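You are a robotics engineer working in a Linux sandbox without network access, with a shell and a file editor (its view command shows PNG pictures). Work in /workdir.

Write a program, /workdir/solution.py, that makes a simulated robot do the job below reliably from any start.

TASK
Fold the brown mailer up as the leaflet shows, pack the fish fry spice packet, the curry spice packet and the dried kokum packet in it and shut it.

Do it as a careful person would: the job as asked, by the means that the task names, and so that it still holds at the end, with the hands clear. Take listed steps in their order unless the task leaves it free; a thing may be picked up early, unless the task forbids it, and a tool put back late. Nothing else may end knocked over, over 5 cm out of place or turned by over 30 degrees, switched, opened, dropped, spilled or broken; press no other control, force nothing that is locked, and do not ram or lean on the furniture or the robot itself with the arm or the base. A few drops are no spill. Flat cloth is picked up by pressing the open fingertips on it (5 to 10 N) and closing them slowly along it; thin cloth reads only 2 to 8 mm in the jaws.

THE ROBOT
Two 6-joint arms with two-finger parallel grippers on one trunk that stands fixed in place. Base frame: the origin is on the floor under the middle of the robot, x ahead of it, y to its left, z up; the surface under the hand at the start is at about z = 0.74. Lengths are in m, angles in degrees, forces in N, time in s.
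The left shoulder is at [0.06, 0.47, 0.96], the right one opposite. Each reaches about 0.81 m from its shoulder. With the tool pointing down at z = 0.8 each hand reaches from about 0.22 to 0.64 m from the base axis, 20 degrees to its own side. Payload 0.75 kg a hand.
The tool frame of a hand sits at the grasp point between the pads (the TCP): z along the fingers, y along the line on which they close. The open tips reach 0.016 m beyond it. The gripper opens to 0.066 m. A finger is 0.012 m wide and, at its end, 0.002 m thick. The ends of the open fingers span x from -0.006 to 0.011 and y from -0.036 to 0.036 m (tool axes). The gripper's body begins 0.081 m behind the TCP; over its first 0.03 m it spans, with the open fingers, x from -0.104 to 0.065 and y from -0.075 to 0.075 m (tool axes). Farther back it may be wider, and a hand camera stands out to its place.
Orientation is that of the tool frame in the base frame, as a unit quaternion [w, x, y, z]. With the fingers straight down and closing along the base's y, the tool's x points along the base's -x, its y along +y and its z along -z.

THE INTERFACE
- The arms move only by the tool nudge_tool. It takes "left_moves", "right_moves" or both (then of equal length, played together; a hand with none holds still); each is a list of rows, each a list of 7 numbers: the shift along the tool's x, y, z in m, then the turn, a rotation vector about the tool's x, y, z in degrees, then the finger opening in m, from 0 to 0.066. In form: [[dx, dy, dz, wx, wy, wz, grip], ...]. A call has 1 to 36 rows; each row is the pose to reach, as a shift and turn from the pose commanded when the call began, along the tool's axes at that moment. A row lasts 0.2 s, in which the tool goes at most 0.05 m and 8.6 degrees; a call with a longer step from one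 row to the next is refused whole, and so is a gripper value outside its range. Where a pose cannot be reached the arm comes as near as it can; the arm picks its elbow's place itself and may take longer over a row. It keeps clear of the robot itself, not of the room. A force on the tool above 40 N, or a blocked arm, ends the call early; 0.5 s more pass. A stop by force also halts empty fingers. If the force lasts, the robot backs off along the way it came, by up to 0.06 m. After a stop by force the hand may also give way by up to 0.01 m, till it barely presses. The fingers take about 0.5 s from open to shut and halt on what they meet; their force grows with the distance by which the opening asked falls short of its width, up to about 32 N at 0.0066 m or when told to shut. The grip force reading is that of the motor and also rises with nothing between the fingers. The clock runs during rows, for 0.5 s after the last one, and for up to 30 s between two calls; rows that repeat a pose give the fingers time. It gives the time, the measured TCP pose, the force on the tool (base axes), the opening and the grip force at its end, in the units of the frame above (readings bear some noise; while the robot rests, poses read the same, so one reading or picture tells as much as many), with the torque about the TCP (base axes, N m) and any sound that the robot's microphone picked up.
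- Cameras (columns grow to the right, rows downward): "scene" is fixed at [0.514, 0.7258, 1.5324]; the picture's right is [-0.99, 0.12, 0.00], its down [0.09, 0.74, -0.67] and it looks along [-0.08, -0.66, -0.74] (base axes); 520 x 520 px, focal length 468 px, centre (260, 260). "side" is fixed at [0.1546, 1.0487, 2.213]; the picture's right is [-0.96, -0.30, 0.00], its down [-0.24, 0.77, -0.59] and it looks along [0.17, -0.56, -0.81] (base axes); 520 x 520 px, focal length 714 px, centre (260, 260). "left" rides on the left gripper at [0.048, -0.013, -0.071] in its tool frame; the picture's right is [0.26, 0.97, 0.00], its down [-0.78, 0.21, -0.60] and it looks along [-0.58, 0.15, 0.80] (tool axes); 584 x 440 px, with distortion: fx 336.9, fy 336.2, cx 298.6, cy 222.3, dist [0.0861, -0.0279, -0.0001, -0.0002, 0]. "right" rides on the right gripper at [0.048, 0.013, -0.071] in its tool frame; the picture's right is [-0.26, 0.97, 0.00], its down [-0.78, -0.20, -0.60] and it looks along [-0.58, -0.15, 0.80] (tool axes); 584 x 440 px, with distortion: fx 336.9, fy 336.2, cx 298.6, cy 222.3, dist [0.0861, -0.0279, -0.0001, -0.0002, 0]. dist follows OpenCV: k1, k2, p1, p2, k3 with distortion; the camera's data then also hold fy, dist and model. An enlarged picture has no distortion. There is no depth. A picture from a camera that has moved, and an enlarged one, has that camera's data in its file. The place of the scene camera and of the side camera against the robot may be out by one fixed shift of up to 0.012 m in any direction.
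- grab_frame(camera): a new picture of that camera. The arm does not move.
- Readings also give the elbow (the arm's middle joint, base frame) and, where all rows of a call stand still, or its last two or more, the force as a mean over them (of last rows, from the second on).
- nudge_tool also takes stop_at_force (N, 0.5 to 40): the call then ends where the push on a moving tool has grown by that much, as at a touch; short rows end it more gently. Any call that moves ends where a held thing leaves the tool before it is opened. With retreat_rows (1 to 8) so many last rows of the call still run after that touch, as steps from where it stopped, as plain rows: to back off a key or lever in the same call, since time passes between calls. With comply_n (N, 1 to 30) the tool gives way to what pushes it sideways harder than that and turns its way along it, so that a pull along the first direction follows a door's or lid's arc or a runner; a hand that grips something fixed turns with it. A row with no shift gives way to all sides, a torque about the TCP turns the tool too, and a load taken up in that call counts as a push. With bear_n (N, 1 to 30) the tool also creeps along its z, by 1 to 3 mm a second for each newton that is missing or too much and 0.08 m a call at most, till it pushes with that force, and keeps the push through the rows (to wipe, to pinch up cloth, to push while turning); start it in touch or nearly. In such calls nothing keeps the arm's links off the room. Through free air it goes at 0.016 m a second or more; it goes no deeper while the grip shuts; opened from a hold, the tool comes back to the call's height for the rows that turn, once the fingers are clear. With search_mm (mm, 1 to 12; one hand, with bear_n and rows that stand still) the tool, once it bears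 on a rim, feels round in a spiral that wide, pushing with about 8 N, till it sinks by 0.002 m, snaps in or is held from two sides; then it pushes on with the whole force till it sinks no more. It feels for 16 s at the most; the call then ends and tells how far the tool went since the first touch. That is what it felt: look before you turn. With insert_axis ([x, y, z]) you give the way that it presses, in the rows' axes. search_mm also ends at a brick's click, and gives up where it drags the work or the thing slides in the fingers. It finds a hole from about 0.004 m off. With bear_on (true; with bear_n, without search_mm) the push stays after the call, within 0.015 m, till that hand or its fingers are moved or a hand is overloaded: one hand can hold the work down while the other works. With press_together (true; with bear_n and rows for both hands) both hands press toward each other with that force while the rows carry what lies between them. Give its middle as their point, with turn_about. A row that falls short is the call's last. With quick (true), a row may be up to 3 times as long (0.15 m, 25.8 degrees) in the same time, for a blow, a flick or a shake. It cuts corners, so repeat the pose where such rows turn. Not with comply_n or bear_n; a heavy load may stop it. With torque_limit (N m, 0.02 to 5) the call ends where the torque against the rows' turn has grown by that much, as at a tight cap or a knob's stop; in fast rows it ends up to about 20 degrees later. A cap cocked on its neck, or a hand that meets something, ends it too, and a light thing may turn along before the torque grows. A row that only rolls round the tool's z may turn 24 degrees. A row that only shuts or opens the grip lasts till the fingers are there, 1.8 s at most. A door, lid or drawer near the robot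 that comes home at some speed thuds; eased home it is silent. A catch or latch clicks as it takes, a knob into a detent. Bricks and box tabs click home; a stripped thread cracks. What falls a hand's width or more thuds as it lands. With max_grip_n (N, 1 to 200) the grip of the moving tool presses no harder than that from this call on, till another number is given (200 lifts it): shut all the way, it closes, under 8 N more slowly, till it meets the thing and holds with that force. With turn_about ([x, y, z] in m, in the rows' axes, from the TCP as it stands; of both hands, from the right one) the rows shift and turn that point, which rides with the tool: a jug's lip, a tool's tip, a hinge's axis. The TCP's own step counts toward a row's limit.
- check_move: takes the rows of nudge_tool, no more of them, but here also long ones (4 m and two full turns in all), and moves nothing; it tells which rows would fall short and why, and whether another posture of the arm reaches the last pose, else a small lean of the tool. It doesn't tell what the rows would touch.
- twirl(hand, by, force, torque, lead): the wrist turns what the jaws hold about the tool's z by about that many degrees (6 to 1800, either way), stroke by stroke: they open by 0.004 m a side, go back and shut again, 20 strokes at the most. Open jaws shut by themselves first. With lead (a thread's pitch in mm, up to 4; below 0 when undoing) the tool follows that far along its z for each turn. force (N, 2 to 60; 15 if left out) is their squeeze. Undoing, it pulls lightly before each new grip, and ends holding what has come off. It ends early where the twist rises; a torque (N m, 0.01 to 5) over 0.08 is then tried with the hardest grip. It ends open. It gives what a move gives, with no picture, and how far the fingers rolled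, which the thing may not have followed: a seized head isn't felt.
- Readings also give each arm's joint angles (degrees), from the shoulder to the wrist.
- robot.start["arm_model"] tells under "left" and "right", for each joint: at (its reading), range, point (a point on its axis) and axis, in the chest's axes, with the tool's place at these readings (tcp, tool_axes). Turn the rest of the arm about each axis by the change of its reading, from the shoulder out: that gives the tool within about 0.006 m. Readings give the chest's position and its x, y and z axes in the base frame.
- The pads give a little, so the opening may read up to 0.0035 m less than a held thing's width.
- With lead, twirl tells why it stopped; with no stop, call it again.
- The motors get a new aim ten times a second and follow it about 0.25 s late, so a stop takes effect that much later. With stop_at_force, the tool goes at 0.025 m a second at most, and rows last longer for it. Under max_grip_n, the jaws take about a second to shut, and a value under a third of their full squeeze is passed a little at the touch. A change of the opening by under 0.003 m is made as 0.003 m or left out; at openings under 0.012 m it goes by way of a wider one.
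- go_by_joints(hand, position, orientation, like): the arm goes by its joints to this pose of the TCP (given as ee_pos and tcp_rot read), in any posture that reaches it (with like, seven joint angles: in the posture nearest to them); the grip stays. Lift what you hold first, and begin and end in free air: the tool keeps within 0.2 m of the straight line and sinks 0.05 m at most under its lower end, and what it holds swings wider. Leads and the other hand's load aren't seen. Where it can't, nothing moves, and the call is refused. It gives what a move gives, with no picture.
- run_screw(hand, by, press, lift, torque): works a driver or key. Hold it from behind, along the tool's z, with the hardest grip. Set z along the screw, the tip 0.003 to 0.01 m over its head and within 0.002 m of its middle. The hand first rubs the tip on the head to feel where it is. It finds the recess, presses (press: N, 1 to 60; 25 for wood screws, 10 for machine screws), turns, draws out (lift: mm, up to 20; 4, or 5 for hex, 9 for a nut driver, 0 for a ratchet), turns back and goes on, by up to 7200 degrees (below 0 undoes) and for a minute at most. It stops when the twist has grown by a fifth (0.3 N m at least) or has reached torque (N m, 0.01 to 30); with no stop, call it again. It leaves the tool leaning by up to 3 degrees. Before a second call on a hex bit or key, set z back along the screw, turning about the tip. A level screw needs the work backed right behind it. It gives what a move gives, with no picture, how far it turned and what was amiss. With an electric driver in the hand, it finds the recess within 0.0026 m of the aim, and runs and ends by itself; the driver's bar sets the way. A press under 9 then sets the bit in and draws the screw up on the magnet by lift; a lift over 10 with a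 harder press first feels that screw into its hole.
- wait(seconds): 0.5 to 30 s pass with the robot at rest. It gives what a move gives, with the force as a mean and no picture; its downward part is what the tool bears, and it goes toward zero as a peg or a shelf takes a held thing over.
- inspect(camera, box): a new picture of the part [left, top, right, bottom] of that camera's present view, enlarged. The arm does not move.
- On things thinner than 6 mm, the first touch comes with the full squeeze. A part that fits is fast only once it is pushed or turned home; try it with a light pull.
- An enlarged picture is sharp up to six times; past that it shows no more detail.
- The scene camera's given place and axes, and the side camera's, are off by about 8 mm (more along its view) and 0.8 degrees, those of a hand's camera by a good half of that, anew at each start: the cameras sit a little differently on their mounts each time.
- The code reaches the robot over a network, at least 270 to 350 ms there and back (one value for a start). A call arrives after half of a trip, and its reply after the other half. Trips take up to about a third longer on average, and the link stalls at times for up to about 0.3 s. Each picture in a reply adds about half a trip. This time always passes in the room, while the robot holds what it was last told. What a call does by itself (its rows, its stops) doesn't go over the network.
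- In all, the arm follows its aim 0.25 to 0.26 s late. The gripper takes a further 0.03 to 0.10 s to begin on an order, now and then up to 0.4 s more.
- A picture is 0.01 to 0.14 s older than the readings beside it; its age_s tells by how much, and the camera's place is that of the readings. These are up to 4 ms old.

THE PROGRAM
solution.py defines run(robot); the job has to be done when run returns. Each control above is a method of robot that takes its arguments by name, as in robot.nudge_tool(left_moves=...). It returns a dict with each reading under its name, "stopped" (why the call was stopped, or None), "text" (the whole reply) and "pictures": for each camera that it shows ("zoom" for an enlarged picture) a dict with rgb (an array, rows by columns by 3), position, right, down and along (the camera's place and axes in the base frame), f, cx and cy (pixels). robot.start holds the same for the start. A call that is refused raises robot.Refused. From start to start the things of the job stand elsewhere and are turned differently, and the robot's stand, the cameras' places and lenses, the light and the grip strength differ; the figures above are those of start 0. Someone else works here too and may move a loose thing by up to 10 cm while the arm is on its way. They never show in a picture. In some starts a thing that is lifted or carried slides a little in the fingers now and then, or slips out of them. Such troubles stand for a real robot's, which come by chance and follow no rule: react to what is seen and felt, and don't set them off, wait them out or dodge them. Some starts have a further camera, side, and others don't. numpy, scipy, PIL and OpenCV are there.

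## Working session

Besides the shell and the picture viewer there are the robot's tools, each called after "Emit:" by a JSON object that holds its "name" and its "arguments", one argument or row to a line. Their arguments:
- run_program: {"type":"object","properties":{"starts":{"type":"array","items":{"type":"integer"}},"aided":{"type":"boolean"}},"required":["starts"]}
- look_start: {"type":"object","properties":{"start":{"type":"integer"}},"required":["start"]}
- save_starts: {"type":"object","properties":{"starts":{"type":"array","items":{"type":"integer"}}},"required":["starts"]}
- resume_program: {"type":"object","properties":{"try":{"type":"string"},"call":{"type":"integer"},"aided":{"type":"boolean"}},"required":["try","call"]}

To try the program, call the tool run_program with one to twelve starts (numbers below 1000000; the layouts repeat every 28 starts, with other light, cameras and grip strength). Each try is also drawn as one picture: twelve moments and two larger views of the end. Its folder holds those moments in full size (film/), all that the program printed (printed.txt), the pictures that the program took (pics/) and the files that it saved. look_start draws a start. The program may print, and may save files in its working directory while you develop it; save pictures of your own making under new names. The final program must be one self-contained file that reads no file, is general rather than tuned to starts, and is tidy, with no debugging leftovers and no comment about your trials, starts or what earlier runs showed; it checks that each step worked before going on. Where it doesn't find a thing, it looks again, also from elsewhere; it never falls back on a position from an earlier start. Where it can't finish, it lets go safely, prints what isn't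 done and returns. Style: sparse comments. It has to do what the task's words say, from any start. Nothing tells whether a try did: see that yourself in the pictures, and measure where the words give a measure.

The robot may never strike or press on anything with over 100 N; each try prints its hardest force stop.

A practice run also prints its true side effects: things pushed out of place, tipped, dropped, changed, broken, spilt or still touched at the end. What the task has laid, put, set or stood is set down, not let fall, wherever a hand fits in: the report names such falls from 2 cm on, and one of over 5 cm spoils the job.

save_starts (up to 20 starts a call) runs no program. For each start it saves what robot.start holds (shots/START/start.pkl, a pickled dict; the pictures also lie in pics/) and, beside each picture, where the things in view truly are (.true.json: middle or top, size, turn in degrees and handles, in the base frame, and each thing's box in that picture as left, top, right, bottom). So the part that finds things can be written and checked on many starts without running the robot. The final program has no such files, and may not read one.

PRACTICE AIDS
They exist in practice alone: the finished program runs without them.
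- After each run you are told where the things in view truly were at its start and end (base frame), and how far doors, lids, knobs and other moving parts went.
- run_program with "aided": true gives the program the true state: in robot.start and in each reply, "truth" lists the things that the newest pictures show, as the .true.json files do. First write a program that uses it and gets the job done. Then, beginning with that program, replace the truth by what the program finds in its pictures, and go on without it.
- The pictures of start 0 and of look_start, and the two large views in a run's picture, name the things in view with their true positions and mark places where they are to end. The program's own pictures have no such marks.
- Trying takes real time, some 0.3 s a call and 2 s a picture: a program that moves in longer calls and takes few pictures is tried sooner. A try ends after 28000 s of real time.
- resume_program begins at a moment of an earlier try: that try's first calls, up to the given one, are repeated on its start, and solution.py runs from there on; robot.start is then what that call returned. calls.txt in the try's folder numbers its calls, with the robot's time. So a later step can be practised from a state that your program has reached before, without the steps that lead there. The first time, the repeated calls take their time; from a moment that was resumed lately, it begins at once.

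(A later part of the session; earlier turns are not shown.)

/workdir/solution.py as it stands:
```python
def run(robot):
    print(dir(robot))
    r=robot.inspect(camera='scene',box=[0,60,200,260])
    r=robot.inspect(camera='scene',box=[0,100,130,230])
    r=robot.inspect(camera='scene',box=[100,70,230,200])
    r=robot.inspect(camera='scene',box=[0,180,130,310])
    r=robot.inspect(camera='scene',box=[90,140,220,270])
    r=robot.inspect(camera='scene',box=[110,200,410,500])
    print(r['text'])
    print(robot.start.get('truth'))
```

View /workdir/view/m1.png

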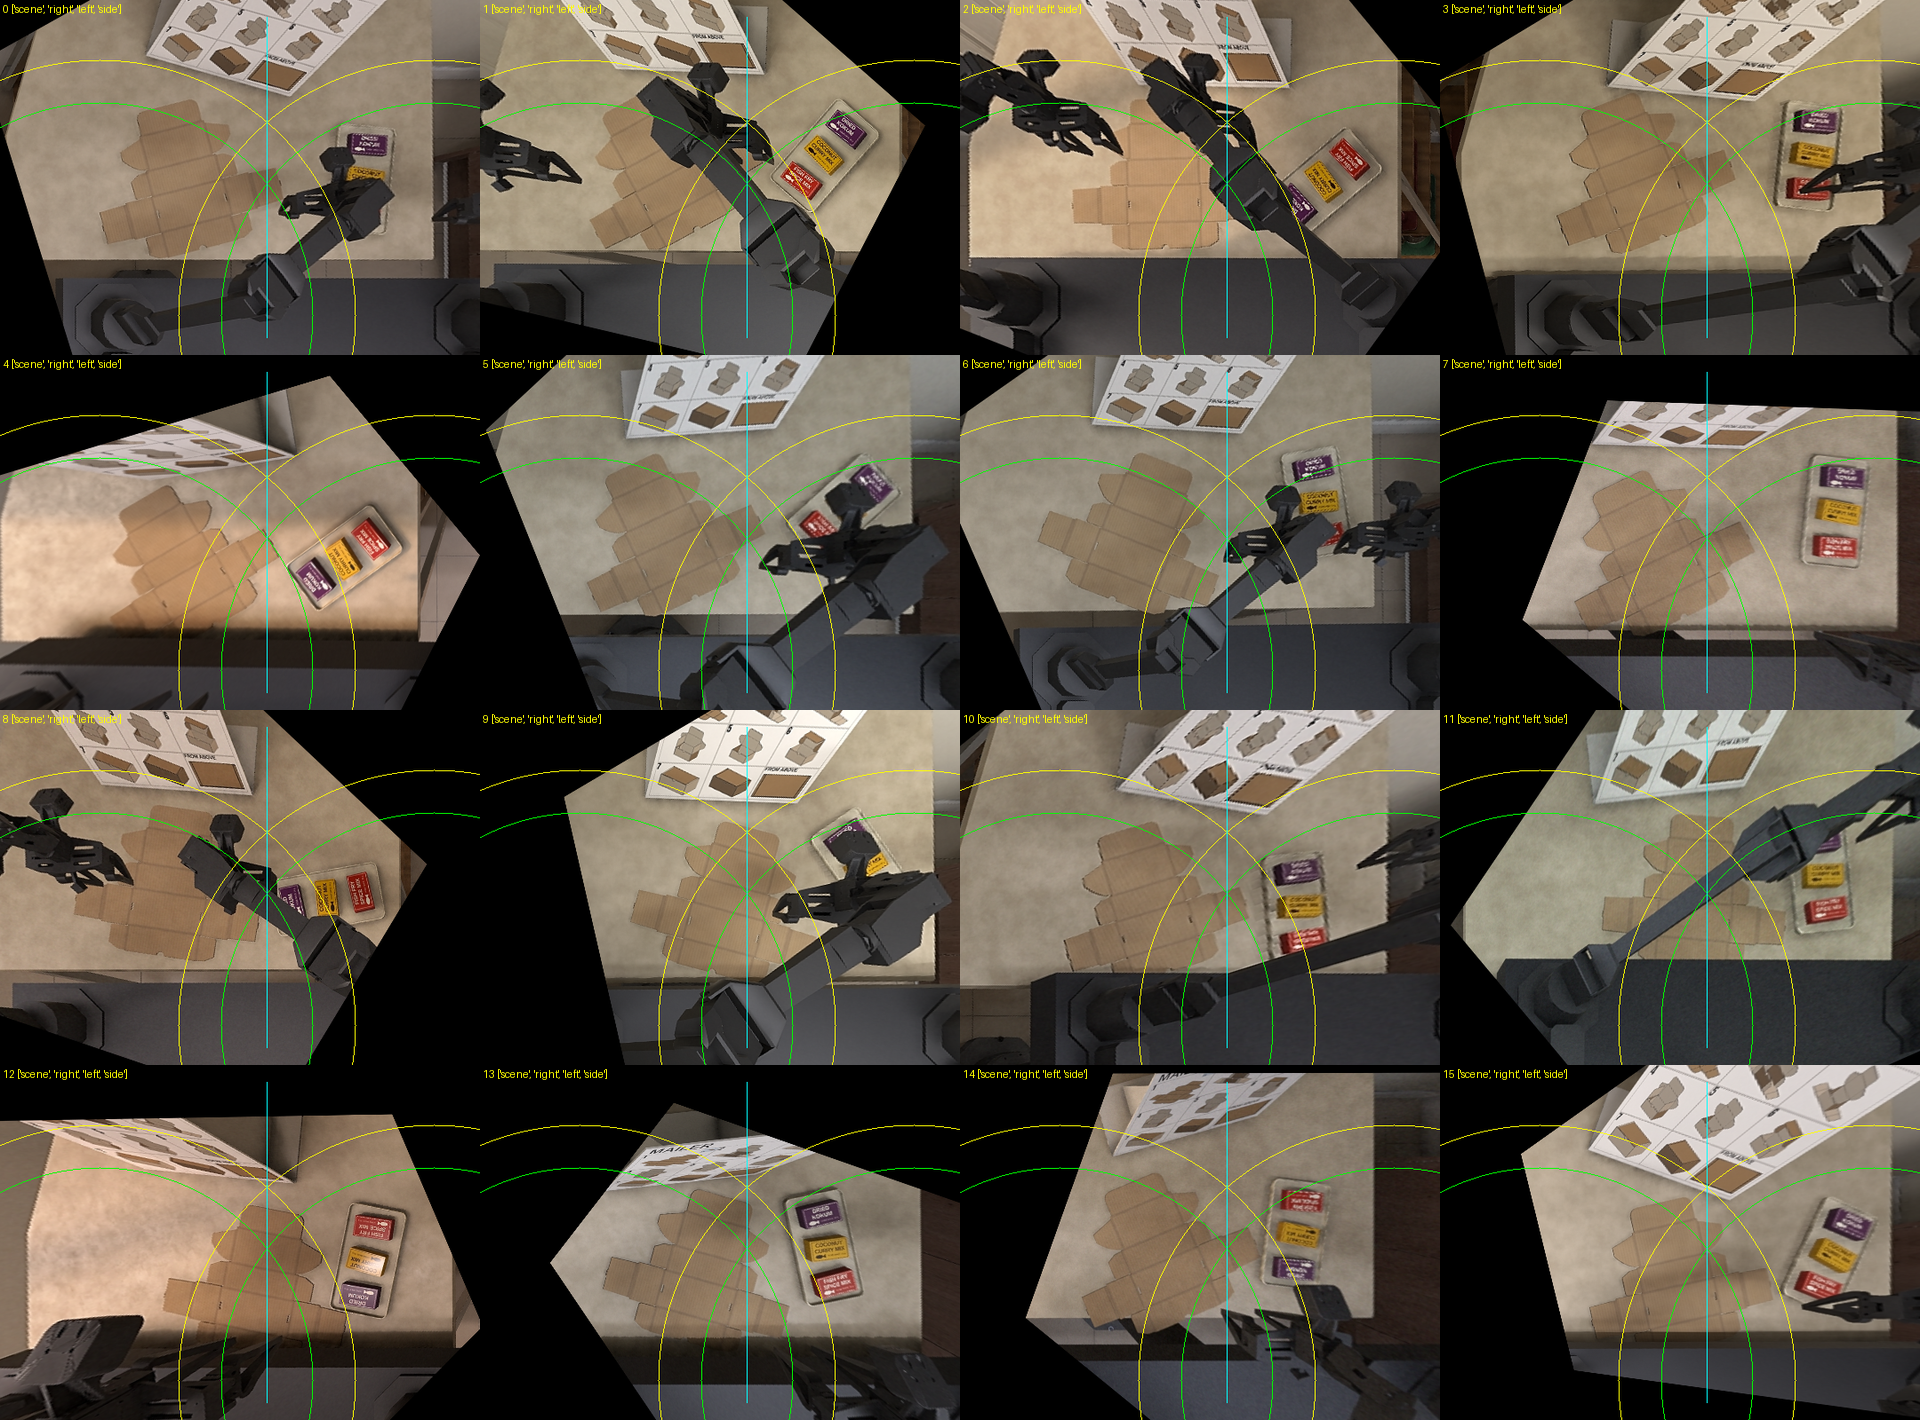

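View /workdir/view/m2.png

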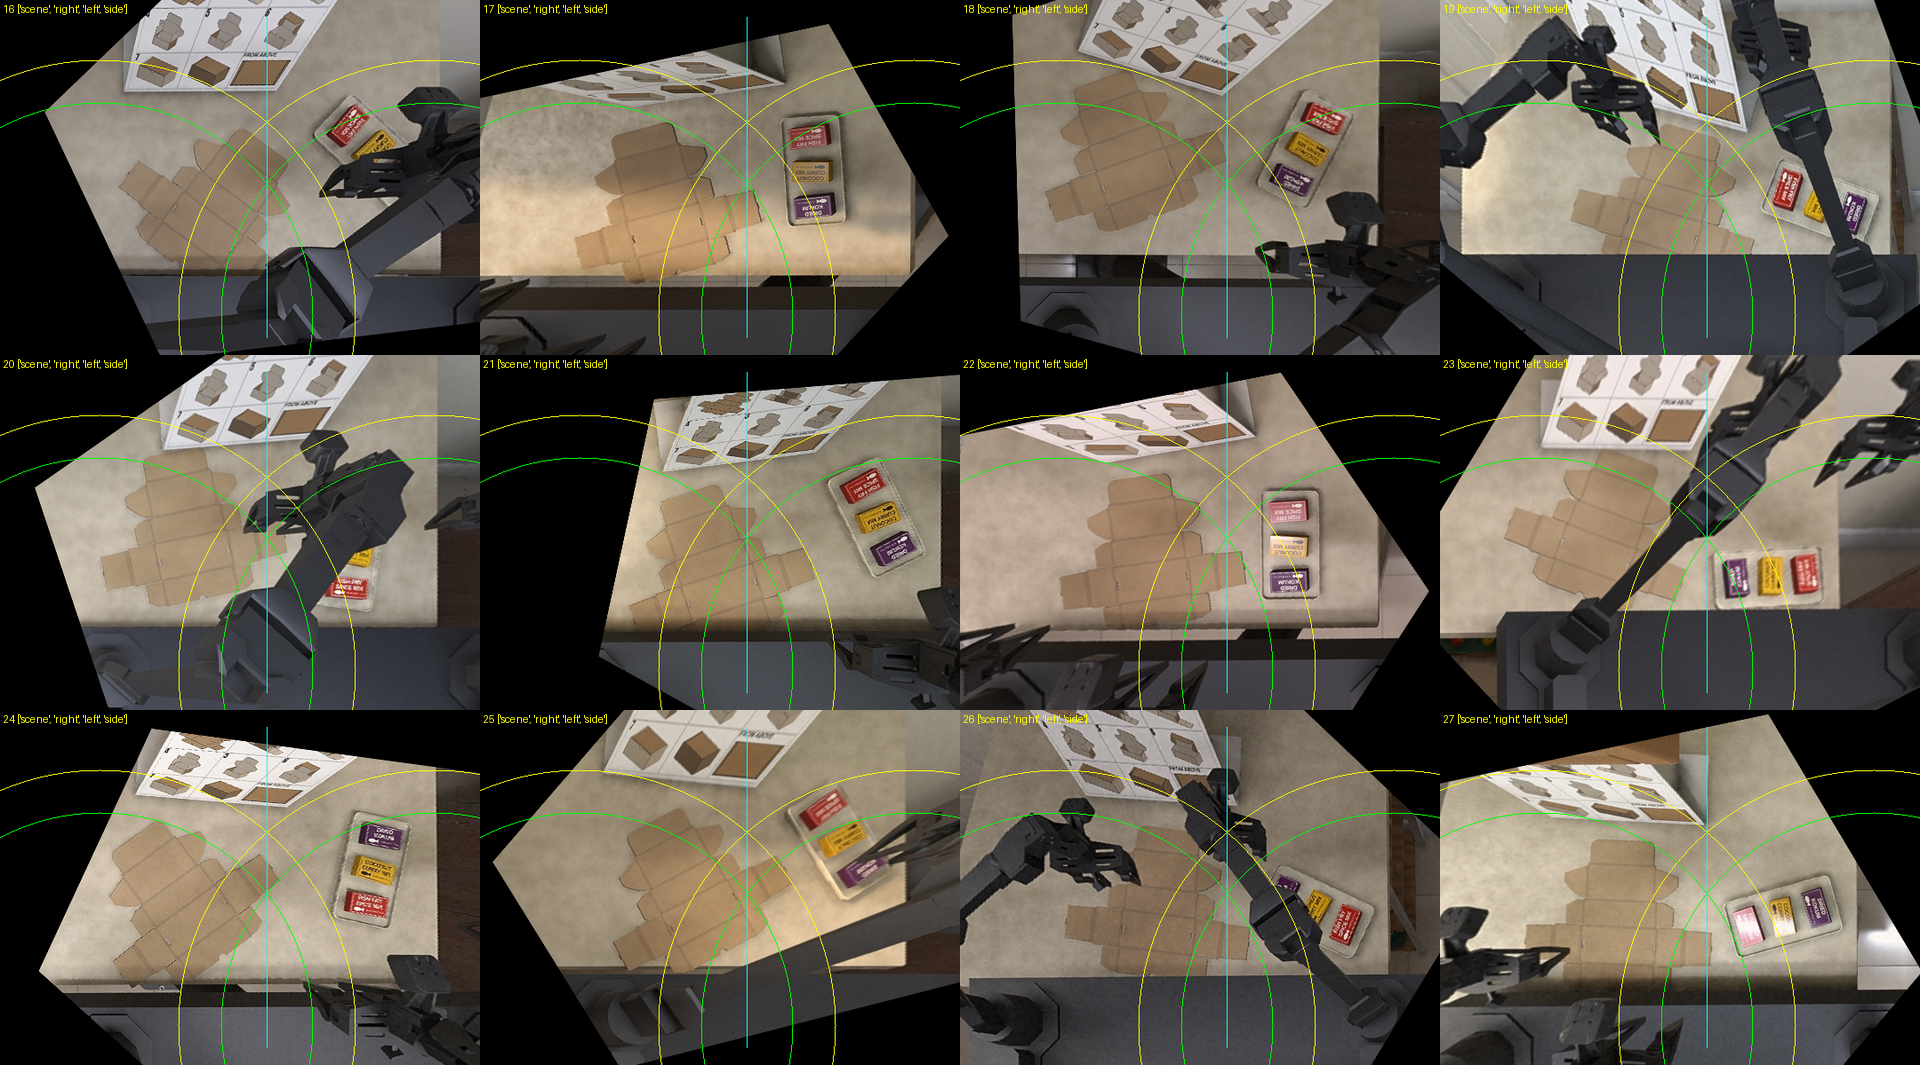

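```bash
cd /workdir; mkdir -p src; cat > src/base0.py <<'E'
import numpy as np, cv2, pickle, time
from scipy.spatial.transform import Rotation as Rot
np.set_printoptions(precision=4,suppress=True,linewidth=200)
def quatR(q): return Rot.from_quat([q[1],q[2],q[3],q[0]]).as_matrix()
def rv(R): return Rot.from_matrix(R).as_rotvec()
def Rv(v): return Rot.from_rotvec(v).as_matrix()
def Rz(a): return Rv([0,0,np.radians(a)])
def Ry(a): return Rv([0,np.radians(a),0])
def Rx(a): return Rv([np.radians(a),0,0])
DOWN=np.diag([-1.,1,-1])
class Rig:
    def __init__(s,robot):
        s.robot=robot; s.r=robot.start; s.log=[]
        s.cmd={h:s.pose(h) for h in('left','right')}
        s.grip={h:min(.066,s.r[h+'_width']) for h in('left','right')}
    def pose(s,h): return np.array(s.r[h+'_ee_pos']),quatR(s.r[h+'_tcp_rot'])
    def rec(s,tag,r):
        if 'left_ee_pos' in r: s.r=r
        d={k:v for k,v in r.items() if k!='pictures'}; d['tag']=tag; d['cmd']=dict(s.cmd); d['pics']=list(r.get('pictures',{}))
        s.log.append(d); pickle.dump(s.log,open('log.pkl','wb'))
        return r
    def move(s,h,p,R=None,grip=None,step=.03,ang=7,hold=0,**kw):
        p0,R0=s.cmd[h]; R=R0 if R is None else R; p=np.array(p,float)
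        if grip is not None: s.grip[h]=grip
        w=rv(R0.T@R); n=int(max(1,np.ceil(np.linalg.norm(p-p0)/step),np.ceil(np.degrees(np.linalg.norm(w))/ang)))
        rows=[[*(R0.T@(p-p0)*i/n),*np.degrees(w*i/n),s.grip[h]] for i in range(1,n+1)]
        rows+=[rows[-1]]*hold
        rows=[[float(x) for x in r] for r in rows]
        r=s.robot.nudge_tool(**{h+'_moves':rows},**kw); s.cmd[h]=(p,R); s.rec('move',r)
        q,Q=s.pose(h)
        print(len(s.log),h,'t',r['clock'],'cmd',p,'err',(q-p)*1000,np.degrees(rv(Q@R.T)).round(1),'F',r[h+'_contact_force'],'w',r[h+'_width'],r['stopped'],list(r.get('pictures',{})))
        return r
E
cat src/base0.py > solution.py; cat >> solution.py <<'E'
def run(robot):
    g=Rig(robot)
    r=g.move('left',[.34,.10,.95],Rz(-50)@DOWN)
    print(r['text']); print(list(r))
    r=g.move('left',[.34,.10,.95],hold=3)
    g.move('left',[.34,.10,.85])
    g.move('left',[.34,.10,.80])
    g.move('left',[.35,.10,.80])
    g.move('left',[.36,.10,.80])
    g.move('left',[.35,.10,.80])
    g.move('left',[.34,.10,.80])
    g.move('left',[.34,.10,.81])
    g.move('left',[.34,.10,.82])
    g.move('left',[.34,.10,.80],grip=0.0)
    g.move('left',[.34,.10,.78])
    for z in (.775,.77,.765,.76,.755,.75,.745,.74,.735,.73):
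        g.move('left',[.34,.10,z])
    r=g.move('left',[.34,.10,.80])
    r=g.move('left',[.34,.10,.74],stop_at_force=5)
    print(r['text'])
    r=robot.wait(seconds=1); print(r['text'])
    r=robot.check_move(left_moves=[[0,0,-.2,0,0,0,.02],[-.5,0,-.2,0,0,0,.02]]); print(r)
    g.move('left',[.34,.10,.74])
    g.move('left',[.34,.10,.79])
    r=robot.grab_frame(camera='left'); print(r['text'],list(r))
E
```

```text
(no output)
```

Emit:
{"name": "run_program", "arguments": {
  "starts": [11]
}}

```text
start 11: the program ran to its end; ended at 36 s after 29 calls; force stops 1, the hardest at 40 N; side effects: none; picture: runs/004_start11/film.png
truly, at the start (base frame, m): brown mailer middle [0.342, 0.041, 0.741], turned -94.0 degrees; fish fry spice packet middle [0.364, -0.317, 0.752], turned -81.0 degrees; brown mailer inside top [0.346, 0.041, 0.743], turned -94.0 degrees; curry spice packet middle [0.459, -0.307, 0.752], turned -88.0 degrees; dried kokum packet middle [0.553, -0.296, 0.752], turned -82.0 degrees; narrow parcel tray middle [0.459, -0.307, 0.745], turned -84.0 degrees; brown mailer right inner wall middle [0.325, -0.177, 0.741], turned to 0.0 degrees (shut 90.0, open 0.0); brown mailer right wall top middle [0.328, -0.138, 0.741], turned to 0.0 degrees (shut 90.0, open 0.0); brown mailer front wall middle [0.254, 0.048, 0.741], turned to -0.0 degrees (shut 90.0, open 0.0); brown mailer right front ear middle [0.246, -0.075, 0.741], turned to -0.0 degrees (shut 90.0, open 0.0); brown mailer right outer wall middle [0.331, -0.099, 0.741], turned to -0.0 degrees (shut 90.0, open 0.0); brown mailer back wall middle [0.43, 0.034, 0.741], turned to -0.0 degrees (shut 90.0, open 0.0); brown mailer left front ear middle [0.265, 0.17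, 0.741], turned to -0.0 degrees (shut 90.0, open 0.0); brown mailer right back ear middle [0.419, -0.088, 0.741], turned to 0.0 degrees (shut 90.0, open 0.0); brown mailer left outer wall middle [0.353, 0.18, 0.741], turned to -0.0 degrees (shut 90.0, open 0.0); brown mailer left back ear middle [0.438, 0.157, 0.741], turned to 0.0 degrees (shut 90.0, open 0.0)
truly, at the end (base frame, m): brown mailer middle [0.344, 0.036, 0.742], turned -94.0 degrees; fish fry spice packet middle [0.364, -0.317, 0.752], turned -81.0 degrees; brown mailer inside top [0.348, 0.036, 0.743], turned -94.0 degrees; curry spice packet middle [0.459, -0.307, 0.752], turned -88.0 degrees; dried kokum packet middle [0.553, -0.296, 0.752], turned -82.0 degrees; brown mailer left outer wall middle [0.355, 0.176, 0.742], turned to 0.0 degrees (shut 90.0, open 0.0); brown mailer front wall middle [0.257, 0.043, 0.742], turned to 0.3 degrees (shut 90.0, open 0.0); brown mailer left front ear middle [0.267, 0.165, 0.742], turned to 0.0 degrees (shut 90.0, open 0.0); brown mailer back wall middle [0.432, 0.03, 0.742], turned to 0.0 degrees (shut 90.0, open 0.0); brown mailer left back ear middle [0.44, 0.152, 0.742], turned to 0.1 degrees (shut 90.0, open 0.0); brown mailer left wall top middle [0.358, 0.216, 0.742], turned to 0.0 degrees (shut 90.0, open 0.0); brown mailer left inner wall middle [0.361, 0.254, 0.742], turned to 0.0 degrees (shut 90.0, open 0.0); brown mailer left lid wing middle [0.526, 0.142, 0.742], turned to 0.0 degrees (shut 90.0, open 0.0); brown mailer lid middle [0.518, 0.023, 0.742], turned to -0.1 degrees (shut 90.0, open 0.0); brown mailer right front ear middle [0.249, -0.08, 0.742], turned to 0.0 degrees (shut 90.0, open 0.0); brown mailer right outer wall middle [0.334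, -0.103, 0.742], turned to 0.1 degrees (shut 90.0, open 0.0)
truly, parts that move: brown mailer right inner wall turns from 90 (shut) to 0 (open) degrees: 0 at the start, 0 to 0 on the way, 0 at the end; brown mailer right wall top turns from 90 (shut) to 0 (open) degrees: 0 at the start, 0 to 0 on the way, 0 at the end; brown mailer front wall turns from 90 (shut) to 0 (open) degrees: -0 at the start, -0 to 0.3 on the way, 0.3 at the end; brown mailer right front ear turns from 90 (shut) to 0 (open) degrees: -0 at the start, -0 to -0 on the way, 0 at the end; brown mailer right outer wall turns from 90 (shut) to 0 (open) degrees: -0 at the start, -0 to 0.3 on the way, 0.1 at the end; brown mailer back wall turns from 90 (shut) to 0 (open) degrees: -0 at the start, -0 to -0 on the way, 0 at the end; brown mailer left front ear turns from 90 (shut) to 0 (open) degrees: -0 at the start, -0 to -0 on the way, 0 at the end; brown mailer right back ear turns from 90 (shut) to 0 (open) degrees: 0 at the start, 0 to 0 on the way, 0 at the end
; the commanded pose is now the measured one []
23 left t 28.0 cmd [0.34 0.1  0.8 ] err [-1.2 -2.2 19.2] [-0.4 -0.1  0.3] F [0.0, -1.0, -1.9] w 0.0 None []
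24 left t 31.2 cmd [0.34 0.1  0.74] err [ 3.6 -8.6 32.9] [-1.8 -1.2  0.3] F [0.1, 0.3, 1.6] w 0.0 None []
clock: 31.2
left_ee_pos: [0.3436, 0.0914, 0.7729]
left_tcp_rot: [0.016, 0.42, 0.907, -0.01]
left_contact_force: [0.1, 0.3, 1.6]
left_wrist_torque: [0.06, 0.05, 0.01]
left_width: 0.0
left_grasp_force: 0.2
left_joint angles: [53.1, 37.9, 0.0, 90.8, 0.2, 49.2, 3.2]
left_elbow: [0.1991, 0.2852, 1.1601]
right_ee_pos: [0.3374, -0.3196, 1.0077]
right_tcp_rot: [-0.004, -0.002, 1.0, -0.004]
right_contact_force: [-0.5, -0.3, 0.6]
right_wrist_torque: [0.02, -0.01, 0.03]
right_width: 0.0659
right_grasp_force: 0.0
right_joint angles: [28.6, -6.8, 0.0, 107.9, -0.1, 79.7, 28.4]
right_elbow: [0.081, -0.459, 1.2649]
left joints allow a turn about the tool's z of: [170.0, -170.0]
chest position: [0.0, -0.0001, 0.96]
chest axes: [[1.0, 0.0, 0.0], [0.0, 1.0, 0.0], [0.0, 0.0, 1.0]]
stops so far: 1, the hardest at 40 N
clock: 33.1
left_ee_pos: [0.3435, 0.0916, 0.7725]
left_tcp_rot: [0.016, 0.42, 0.907, -0.01]
left_contact_force: [0.1, -0.4, 0.2]
left_mean force: [0.26, -0.15, 1.33]
left_wrist_torque: [0.09, 0.06, 0.01]
left_width: 0.0
left_grasp_force: 0.0
left_joint angles: [53.1, 38.0, 0.0, 90.8, 0.2, 49.2, 3.2]
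left_elbow: [0.1991, 0.2852, 1.1601]
right_ee_pos: [0.3374, -0.3196, 1.0077]
right_tcp_rot: [-0.004, -0.002, 1.0, -0.004]
right_contact_force: [-0.8, 0.8, -0.8]
right_mean force: [-0.25, 0.19, -0.15]
right_wrist_torque: [0.0, -0.01, 0.03]
right_width: 0.0659
right_grasp_force: 0.2
right_joint angles: [28.6, -6.8, 0.0, 107.9, -0.1, 79.7, 28.4]
right_elbow: [0.081, -0.459, 1.2649]
chest position: [0.0, -0.0001, 0.96]
chest axes: [[1.0, 0.0, 0.0], [0.0, 1.0, 0.0], [0.0, 0.0, 1.0]]
stops so far: 1, the hardest at 40 N
{'stopped': None, 'text': 'left hand would fall short: row 2 (row 2: the arm is stretched; short by 0.392 m and 0.0 degrees; no clear posture reaches the last pose from here)', 'left hand would fall short': 'row 2 (row 2: the arm is stretched; short by 0.392 m and 0.0 degrees; no clear posture reaches the last pose from here)', 'pictures': {}}
25 left t 34.5 cmd [0.34 0.1  0.74] err [ 3.4 -8.1 32.3] [-1.8 -1.2  0.3] F [0.1, 0.4, 2.2] w 0.0 None []
26 left t 35.7 cmd [0.34 0.1  0.79] err [-1.6 -2.1 18.2] [-0.4 -0.1  0.3] F [-0.8, -0.7, -2.2] w 0.0 None []
taken ['stopped', 'text', 'taken', 'pictures']
```

```bash
cd /workdir; ls runs/004_start11 runs/004_start11/pics; head -n 52 runs/004_start11/printed.txt | cut -c1-330
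```

```text
runs/004_start11:
calls.txt
film
film.png
log.pkl
pics
printed.txt
solution.py

runs/004_start11/pics:
000_left.json
000_left.png
000_right.json
000_right.png
000_scene.json
000_scene.png
000_side.json
000_side.png
035_left.json
035_left.png
1 left t 2.3 cmd [0.34 0.1  0.95] err [-2.7  0.4 -4.4] [0.5 0.5 0.3] F [2.1, -4.1, 0.9] w 0.0659 None []
clock: 2.3
left_ee_pos: [0.3373, 0.1004, 0.9456]
left_tcp_rot: [-0.006, 0.42, 0.907, 0.002]
left_contact_force: [2.1, -4.1, 0.9]
left_wrist_torque: [0.05, 0.03, -0.01]
left_width: 0.0659
left_grasp_force: 0.2
left_joint angles: [53.1, 23.0, 0.0, 80.0, 0.1, 77.7, 3.4]
left_elbow: [0.1631, 0.3322, 1.2131]
right_ee_pos: [0.3371, -0.3197, 1.0075]
right_tcp_rot: [-0.005, -0.001, 1.0, -0.004]
right_contact_force: [-0.6, 0.9, 0.1]
right_wrist_torque: [0.0, 0.02, -0.01]
right_width: 0.0659
right_grasp_force: 0.1
right_joint angles: [28.6, -6.8, 0.0, 107.9, -0.1, 79.7, 28.4]
right_elbow: [0.081, -0.459, 1.2649]
left joints allow a turn about the tool's z of: [170.0, -170.0]
chest position: [0.0, -0.0001, 0.96]
chest axes: [[1.0, 0.0, 0.0], [0.0, 1.0, 0.0], [0.0, 0.0, 1.0]]
['stopped', 'text', 'clock', 'left_ee_pos', 'left_tcp_rot', 'left_contact_force', 'left_wrist_torque', 'left_width', 'left_grasp_force', 'left_joint angles', 'left_elbow', 'right_ee_pos', 'right_tcp_rot', 'right_contact_force', 'right_wrist_torque', 'right_width', 'right_grasp_force', 'right_joint angles', 'right_elbow', "left j
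2 left t 4.0 cmd [0.34 0.1  0.95] err [-3.6  0.5 -5.2] [ 0.3  0.6 -0.1] F [1.2, -3.4, -0.8] w 0.0659 None []
3 left t 5.6 cmd [0.34 0.1  0.85] err [-1.5 -1.1  7.9] [-0.9 -0.2 -0.1] F [0.6, 0.5, 0.8] w 0.0659 None []
4 left t 6.9 cmd [0.34 0.1  0.8 ] err [-0.8 -1.   7.7] [-0.7 -0.2 -0.2] F [0.4, -0.5, 1.1] w 0.0659 None []
5 left t 7.9 cmd [0.35 0.1  0.8 ] err [-1.8  1.3  3.6] [-0.6 -0.1 -0.1] F [-1.7, 3.1, 0.6] w 0.0659 None []
6 left t 9.0 cmd [0.36 0.1  0.8 ] err [-1.3  0.6  3.4] [-0.6 -0.1 -0.1] F [-2.2, 2.6, -0.1] w 0.0659 None []
7 left t 10.0 cmd [0.35 0.1  0.8 ] err [ 0.9  0.2 -0.8] [-0.2  0.2 -0.1] F [1.4, -1.4, -0.5] w 0.0659 None []
8 left t 11.1 cmd [0.34 0.1  0.8 ] err [-0.5  2.6 -7. ] [ 0.3  0.7 -0.2] F [3.0, -3.6, -1.1] w 0.0659 None []
9 left t 12.1 cmd [0.34 0.1  0.81] err [-0.8  2.5 -7.5] [0.1 0.6 0.1] F [1.8, -2.8, -1.4] w 0.0659 None []
10 left t 13.1 cmd [0.34 0.1  0.82] err [-2.7  3.5 -9. ] [0.4 0.7 0.1] F [1.4, -1.5, -2.7] w 0.0659 None []
11 left t 14.8 cmd [0.34 0.1  0.8 ] err [-0.2 -1.3  4.9] [-0.6 -0.1  0.1] F [-0.3, 0.4, 0.9] w 0.0 None []
12 left t 15.8 cmd [0.34 0.1  0.78] err [ 0.3 -2.6  6. ] [-0.7 -0.2  0.1] F [0.5, -0.1, 1.8] w 0.0 None []
13 left t 16.9 cmd [0.34  0.1   0.775] err [ 0.6 -2.7  5.7] [-0.7 -0.2  0.1] F [-0.2, 0.1, 1.6] w 0.0 None []
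14 left t 17.9 cmd [0.34 0.1  0.77] err [ 0.3 -2.8  5.6] [-0.7 -0.2  0.1] F [-0.1, -0.1, 0.8] w 0.0 None []
15 left t 19.0 cmd [0.34  0.1   0.765] err [ 0.4 -2.7  5.9] [-0.6 -0.1  0.1] F [-0.1, 0.1, 1.1] w 0.0 None []
16 left t 20.0 cmd [0.34 0.1  0.76] err [ 0.4 -2.7  5.9] [-0.6 -0.1  0.1] F [-0.2, -0.7, 0.7] w 0.0 None []
17 left t 21.0 cmd [0.34  0.1   0.755] err [ 0.5 -2.8  6.1] [-0.6 -0.1  0.1] F [-0.5, 0.0, 1.4] w 0.0 None []
18 left t 22.1 cmd [0.34 0.1  0.75] err [ 0.7 -3.   8.3] [-0.7 -0.2  0.1] F [-0.8, 2.4, 7.3] w 0.0 None []
19 left t 23.1 cmd [0.34  0.1   0.745] err [ 1.  -3.3 13.2] [-0.8 -0.3  0.1] F [-3.5, 4.7, 16.2] w 0.0 None []
20 left t 24.2 cmd [0.34 0.1  0.74] err [ 1.6 -3.9 18. ] [-1.  -0.4  0.1] F [-7.2, 9.7, 25.8] w 0.0 None []
21 left t 25.3 cmd [0.34  0.1   0.735] err [ 2.7 -5.3 23.2] [-1.3 -0.7  0.1] F [-7.6, 10.3, 28.6] w 0.0 None []
22 left t 26.5 cmd [0.34 0.1  0.73] err [ 3.6 -6.8 28.5] [-1.5 -0.8  0.3] F [-0.4, -0.4, -0.4] w 0.0 stopped in row 1 (left hand): the force on the tool passed its limit at 40 N (the readings are from after the stop); the commanded pose is now the measured one []
23 left t 28.0 cmd [0.34 0.1  0.8 ] err [-1.2 -2.2 19.2] [-0.4 -0.1  0.3] F [0.0, -1.0, -1.9] w 0.0 None []
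24 left t 31.2 cmd [0.34 0.1  0.74] err [ 3.6 -8.6 32.9] [-1.8 -1.2  0.3] F [0.1, 0.3, 1.6] w 0.0 None []
clock: 31.2
left_ee_pos: [0.3436, 0.0914, 0.7729]
left_tcp_rot: [0.016, 0.42, 0.907, -0.01]
left_contact_force: [0.1, 0.3, 1.6]
left_wrist_torque: [0.06, 0.05, 0.01]
left_width: 0.0
left_grasp_force: 0.2
```

View /workdir/runs/004_start11/film.png

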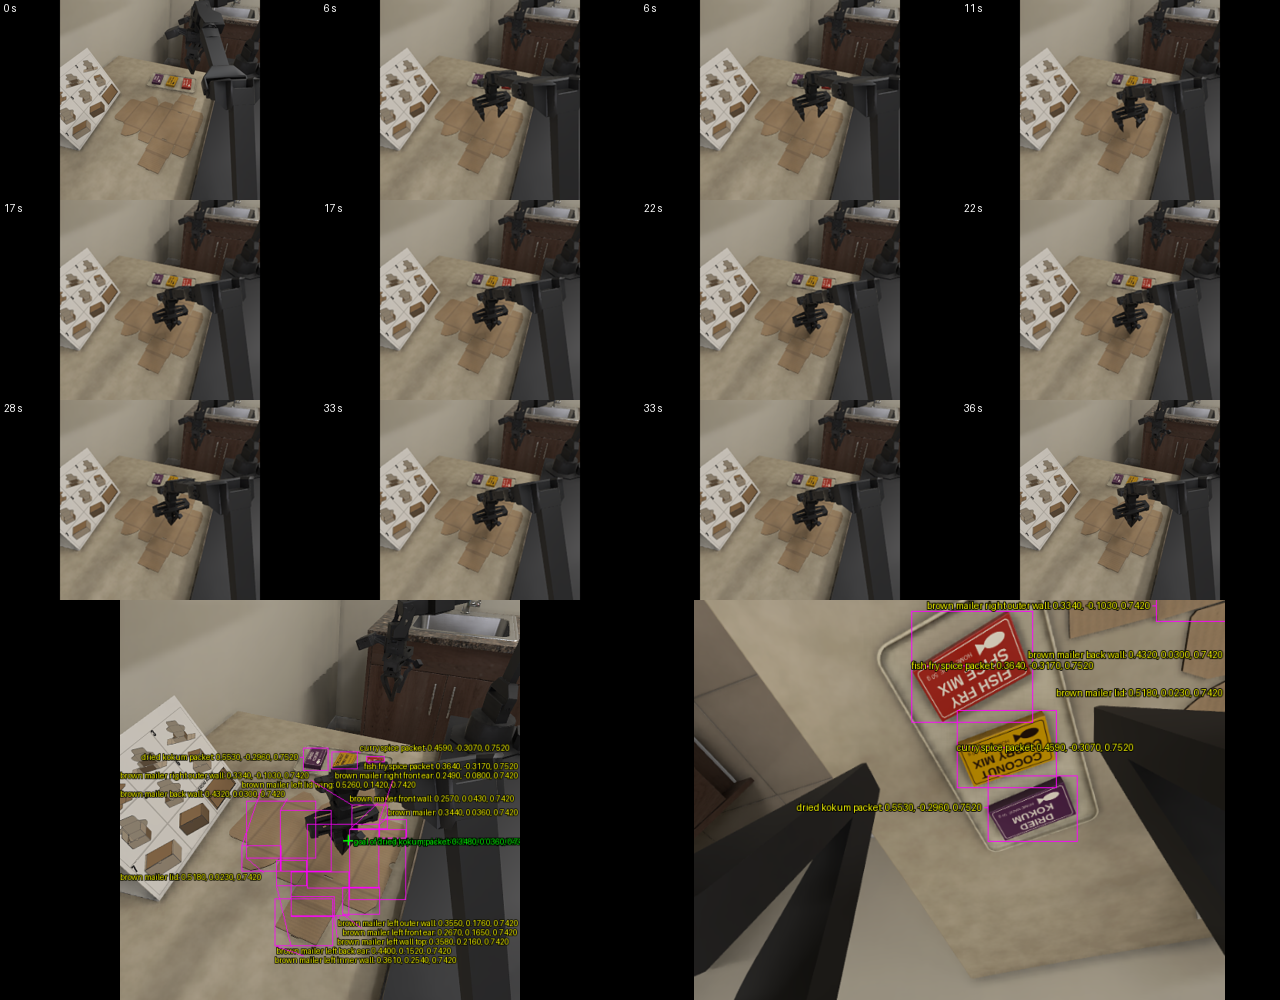

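```bash
cd /workdir; cat > src/kin0.py <<'E'
SIDE={'left':1,'right':-1}
L1,A1,L2,L3=0.30594,np.radians(11.31),0.3,0.2
def shoulder(h): return np.array([.06,.47*SIDE[h],.96])
def fk(h,q):
    s=SIDE[h]
    B=Rz(-s*q[0]); U=B@Ry(q[1]); e=shoulder(h)+U@np.array([.06,0,.3])
    F=U@Ry(q[2]); w=e+F@np.array([0,0,L2])
    T=F@Rz(-s*q[3])@Ry(q[4])@Rz(-s*q[5])
    return w+T[:,2]*L3,T,e,w
def ik(h,p,R,flip=False):
    s=SIDE[h]; d=p-R[:,2]*L3-shoulder(h); az=np.degrees(np.arctan2(d[1],d[0])); D=np.linalg.norm(d)
    if D>L1+L2-1e-4: return None
    up=np.arctan2(np.hypot(d[0],d[1]),d[2])
    q2=np.degrees(up-np.arccos((L1*L1+D*D-L2*L2)/(2*L1*D))-A1)
    f=np.degrees(up+np.arccos((L2*L2+D*D-L1*L1)/(2*L2*D)))
    a,b,c=Rot.from_matrix((Rz(az)@Ry(f)).T@R).as_euler('ZYZ',degrees=True)
    if flip: a,b,c=(a%360)-180,-b,(c%360)-180
    return np.array([-s*az,q2,f-q2,-s*a,b,-s*c])
def joints(r,h): return np.array(r[h+'_joint angles'])[[0,1,3,4,5,6]]
E
cat src/base0.py src/kin0.py > /tmp/t.py; cat >> /tmp/t.py <<'E'
log=pickle.load(open('runs/004_start11/log.pkl','rb'))
for d in log[:21]:
    h='left';q=joints(d,h);p,R,e,w=fk(h,q)
    print(((p-d[h+'_ee_pos'])*1e3).round(1),np.degrees(rv(R@quatR(d[h+'_tcp_rot']).T)).round(1),(ik(h,np.array(d[h+'_ee_pos']),quatR(d[h+'_tcp_rot']))-ik(h,*d['cmd'][h])).round(2),d[h+'_contact_force'])
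h='right';q=joints(d,h);p,R,e,w=fk(h,q);print(((p-d[h+'_ee_pos'])*1e3).round(1),np.degrees(rv(R@quatR(d[h+'_tcp_rot']).T)).round(1),ik(h,p,R),q)
for s in range(0,28,4):
    d=pickle.load(open(f'shots/{s}/start.pkl','rb'))
    for h in SIDE:
        c=d['pictures'][h]; R=quatR(d[h+'_tcp_rot']); p=np.array(d[h+'_ee_pos'])
        print(s,h,p,d[h+'_tcp_rot'],R.T@(c['position']-p),R.T@c['along'],c['f'],c['cx'],c['cy'],c['dist'][:2],d['chest position'])
E
python3 /tmp/t.py
```

```text
[ 0.  -0.3 -0.4] [ 0. -0.  0.] [0.18 0.3  0.39 0.13 0.03 0.46] [2.1, -4.1, 0.9]
[ 0.6 -0.4 -0.6] [0.  0.1 0. ] [ 0.18  0.14  0.79  0.33 -0.33  0.05] [1.2, -3.4, -0.8]
[-0.1 -0.4 -0.6] [ 0.1  0.1 -0.1] [ 0.08 -1.2   0.39  0.38 -0.02 -0.15] [0.6, 0.5, 0.8]
[ 0.4 -0.1 -0.6] [ 0.  -0.1  0. ] [ 0.03 -1.15  0.38  0.36  0.1  -0.34] [0.4, -0.5, 1.1]
[-0.1 -0.1 -0.3] [0.1 0.1 0. ] [-0.03 -1.01  1.08  0.31 -0.58 -0.26] [-1.7, 3.1, 0.6]
[ 0.4 -0.5 -0.4] [-0.   0.1  0.1] [-0.03 -0.85  0.84  0.32 -0.5  -0.26] [-2.2, 2.6, -0.1]
[-0.1 -0.3 -0.5] [ 0.   0.1 -0. ] [-0.21  0.15 -0.1   0.31 -0.05 -0.44] [1.4, -1.4, -0.5]
[ 0.4 -0.6 -0.4] [ 0.  -0.   0.1] [-0.31  0.8   0.13  0.45 -0.22 -0.73] [3.0, -3.6, -1.1]
[ 0.3  0.1 -0.6] [ 0.1  0.1 -0.1] [-0.27  0.67  0.48  0.45 -0.7  -0.42] [1.8, -2.8, -1.4]
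[-0.1 -0.6 -0.2] [-0.   0.1 -0.1] [-0.11  0.66  0.84  0.33 -0.74 -0.2 ] [1.4, -1.5, -2.7]
[-0.1 -0.4 -0.6] [-0.   0.1 -0.1] [ 0.01 -0.67  0.13  0.3   0.02 -0.06] [-0.3, 0.4, 0.9]
[ 0.3 -0.3 -0.7] [0.  0.1 0. ] [ 0.04 -0.71 -0.06  0.37  0.1  -0.09] [0.5, -0.1, 1.8]
[ 0.2 -0.3 -0.3] [0.  0.1 0. ] [ 0.02 -0.64 -0.11  0.37  0.08 -0.12] [-0.2, 0.1, 1.6]
[ 0.6 -0.4 -0. ] [0.  0.1 0.1] [ 0.05 -0.66 -0.06  0.38  0.05 -0.08] [-0.1, -0.1, 0.8]
[ 0.2 -0.1 -0.6] [-0.   0.1  0.1] [ 0.06 -0.63 -0.2   0.32  0.31 -0.05] [-0.1, 0.1, 1.1]
[ 0.2 -0.1 -0.5] [-0.   0.1  0.1] [ 0.06 -0.64 -0.18  0.32  0.3  -0.05] [-0.2, -0.7, 0.7]
[ 0.1 -0.  -0.6] [-0.   0.1 -0. ] [ 0.05 -0.65 -0.21  0.32  0.34 -0.06] [-0.5, 0.0, 1.4]
[ 0.4 -0.4 -0.2] [-0. -0. -0.] [ 0.03 -0.97 -0.11  0.39  0.4  -0.13] [-0.8, 2.4, 7.3]
[ 0.1 -0.1 -0.9] [ 0.   0.1 -0. ] [ 0.04 -1.58 -0.09  0.32  0.9  -0.06] [-3.5, 4.7, 16.2]
[-0.1 -0.  -0.7] [ 0.1  0.1 -0. ] [ 0.03 -2.21 -0.02  0.31  1.2  -0.07] [-7.2, 9.7, 25.8]
[ 0.5 -0.8 -0.1] [-0.1 -0.  -0. ] [ 0.01 -2.83 -0.05  0.37  1.44 -0.13] [-7.6, 10.3, 28.6]
[-0.1  0.4 -0.4] [-0.   0.2 -0. ] [ 28.6     -6.8001 107.8999  -0.1     79.7002  28.4   ] [ 28.6  -6.8 107.9  -0.1  79.7  28.4]
0 left [0.336  0.1057 0.986 ] [-0.005, 0.002, 1.0, 0.005] [ 0.0471 -0.0128 -0.0716] [-0.5769  0.1533  0.8022] 336.9 298.6 222.3 [ 0.0861 -0.0279] [0.0, -0.0, 0.96]
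0 right [ 0.3093 -0.1708  1.0669] [-0.003, -0.002, 1.0, -0.006] [ 0.0476  0.012  -0.0711] [-0.5754 -0.1545  0.8032] 336.9 298.6 222.3 [ 0.0861 -0.0279] [0.0, -0.0, 0.96]
4 left [0.3277 0.1311 1.0126] [-0.005, 0.002, 1.0, 0.007] [ 0.0487 -0.0132 -0.0711] [-0.5762  0.1517  0.8031] 336.9 298.6 222.3 [ 0.0861 -0.0279] [0.0, 0.0, 0.9602]
4 right [ 0.3335 -0.1129  1.0212] [-0.004, -0.001, 1.0, -0.005] [ 0.048   0.0135 -0.0707] [-0.5756 -0.1545  0.803 ] 336.9 298.6 222.3 [ 0.0861 -0.0279] [0.0, 0.0, 0.9602]
8 left [0.3667 0.1994 1.0186] [-0.006, 0.001, 1.0, 0.005] [ 0.0479 -0.0138 -0.0713] [-0.5754  0.1534  0.8034] 336.9 298.6 222.3 [ 0.0861 -0.0279] [0.0001, 0.0002, 0.9599]
8 right [ 0.3371 -0.1014  0.9877] [-0.005, -0.003, 1.0, -0.007] [ 0.0488  0.0123 -0.0708] [-0.5754 -0.1522  0.8036] 336.9 298.6 222.3 [ 0.0861 -0.0279] [0.0001, 0.0002, 0.9599]
12 left [0.287  0.0292 1.0435] [-0.003, 0.002, 1.0, 0.007] [ 0.0482 -0.0123 -0.0706] [-0.5753  0.1529  0.8035] 336.9 298.6 222.3 [ 0.0861 -0.0279] [-0.0, 0.0001, 0.9601]
12 right [ 0.3883 -0.3343  1.0509] [-0.006, -0.001, 1.0, -0.004] [ 0.0479  0.0134 -0.0707] [-0.5755 -0.1528  0.8035] 336.9 298.6 222.3 [ 0.0861 -0.0279] [-0.0, 0.0001, 0.9601]
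16 left [0.3421 0.0832 1.0216] [-0.005, 0.002, 1.0, 0.006] [ 0.0476 -0.0123 -0.0715] [-0.5774  0.1517  0.8022] 336.9 298.6 222.3 [ 0.0861 -0.0279] [-0.0001, -0.0, 0.96]
16 right [ 0.3164 -0.1566  1.0755] [-0.004, -0.003, 1.0, -0.006] [ 0.0478  0.0121 -0.0707] [-0.577  -0.1542  0.8021] 336.9 298.6 222.3 [ 0.0861 -0.0279] [-0.0001, -0.0, 0.96]
20 left [0.3697 0.1932 0.9872] [-0.006, 0.001, 1.0, 0.005] [ 0.0475 -0.0122 -0.0715] [-0.5749  0.1539  0.8037] 336.9 298.6 222.3 [ 0.0861 -0.0279] [-0.0, -0.0, 0.96]
20 right [ 0.3803 -0.1704  0.9895] [-0.005, -0.003, 1.0, -0.005] [ 0.0471  0.0124 -0.0708] [-0.5753 -0.1538  0.8034] 336.9 298.6 222.3 [ 0.0861 -0.0279] [-0.0, -0.0, 0.96]
24 left [0.3318 0.1207 1.0295] [-0.005, 0.001, 1.0, 0.005] [ 0.048  -0.0121 -0.0714] [-0.5766  0.1538  0.8023] 336.9 298.6 222.3 [ 0.0861 -0.0279] [0.0001, 0.0, 0.96]
24 right [ 0.4195 -0.2514  0.9696] [-0.006, -0.002, 1.0, -0.004] [ 0.0475  0.0123 -0.0708] [-0.5759 -0.1522  0.8032] 336.9 298.6 222.3 [ 0.0861 -0.0279] [0.0001, 0.0, 0.96]
```

```bash
cd /workdir; cat >> src/base0.py <<'E'
def tool(az,tilt=0,roll=0): return Rz(az)@Ry(-tilt)@DOWN@Rz(roll)
def snap(g,cam,box=None):
    r=g.robot.grab_frame(camera=cam) if box is None else g.robot.inspect(camera=cam,box=box)
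    p=list(r['pictures'].values())[0]
    g.shots=getattr(g,'shots',[])+[dict(cam=cam,box=box,pic=p,r={k:v for k,v in g.r.items() if k!='pictures'},cmd=dict(g.cmd),truth=r.get('truth'))]
    return p
def dump(g): pickle.dump(getattr(g,'shots',[]),open('shots.pkl','wb'))
E
sed -i 's/0.30594,np.radians(11.31),0.3,0.2/0.30594,np.radians(11.31),0.3,0.1996/' src/kin0.py
cat src/base0.py src/kin0.py > solution.py; cat >> solution.py <<'E'
def run(robot):
    g=Rig(robot)
    c=np.array([.37,.04,.742])
    park={'left':[.30,.42,1.05],'right':[.30,-.42,1.05]}
    for h in SIDE: g.move(h,park[h],tool(-20*SIDE[h]),step=.045)
    for h in SIDE:
        s=SIDE[h]
        for i,(az,tilt,roll,dist) in enumerate([(-50,-15,0,.42),(-50,0,0,.35),(-50,20,0,.35),(-50,0,0,.2),(-10,0,0,.25),(-90,0,0,.25),(-90,25,0,.25),(-90,30,70,.25),(-60,30,-70,.25),(-30,20,0,.2),(-90,40,0,.22),(-50,0,0,.3)]):
            R=tool(az*s,tilt,roll*s); al=R@[-.576,.153*s,.803]
            p=c-al*dist-R@[.048,-.013*s,-.071]
            q=ik(h,p,R); print(q)
            if q is None or p[2]<.8: continue
            g.move(h,p,R,step=.045,ang=8.4,hold=2); snap(g,h)
            if h=='left' and i==0:
                for x in (0,140,280):
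                    for y in (0,110,210): snap(g,h,[x,y,x+304,y+230])
        g.move(h,park[h],tool(-20*s),step=.045,ang=8.4)
    g.move('left',[.36,.05,.90],tool(-50,0,0),step=.045,ang=8.4)
    g.move('right',[.30,-.25,.92],tool(80,55,0),step=.045,ang=8.4)
    for roll in (-40,-130):
        g.move('left',[.36,.05,.90],tool(-50,0,roll),step=.045,ang=8.4,hold=2)
        snap(g,'right'); snap(g,'left')
    g.move('left',[.36,.05,.90],grip=0,hold=4)
    snap(g,'right'); snap(g,'left')
    dump(g)
E
```

```text
(no output)
```

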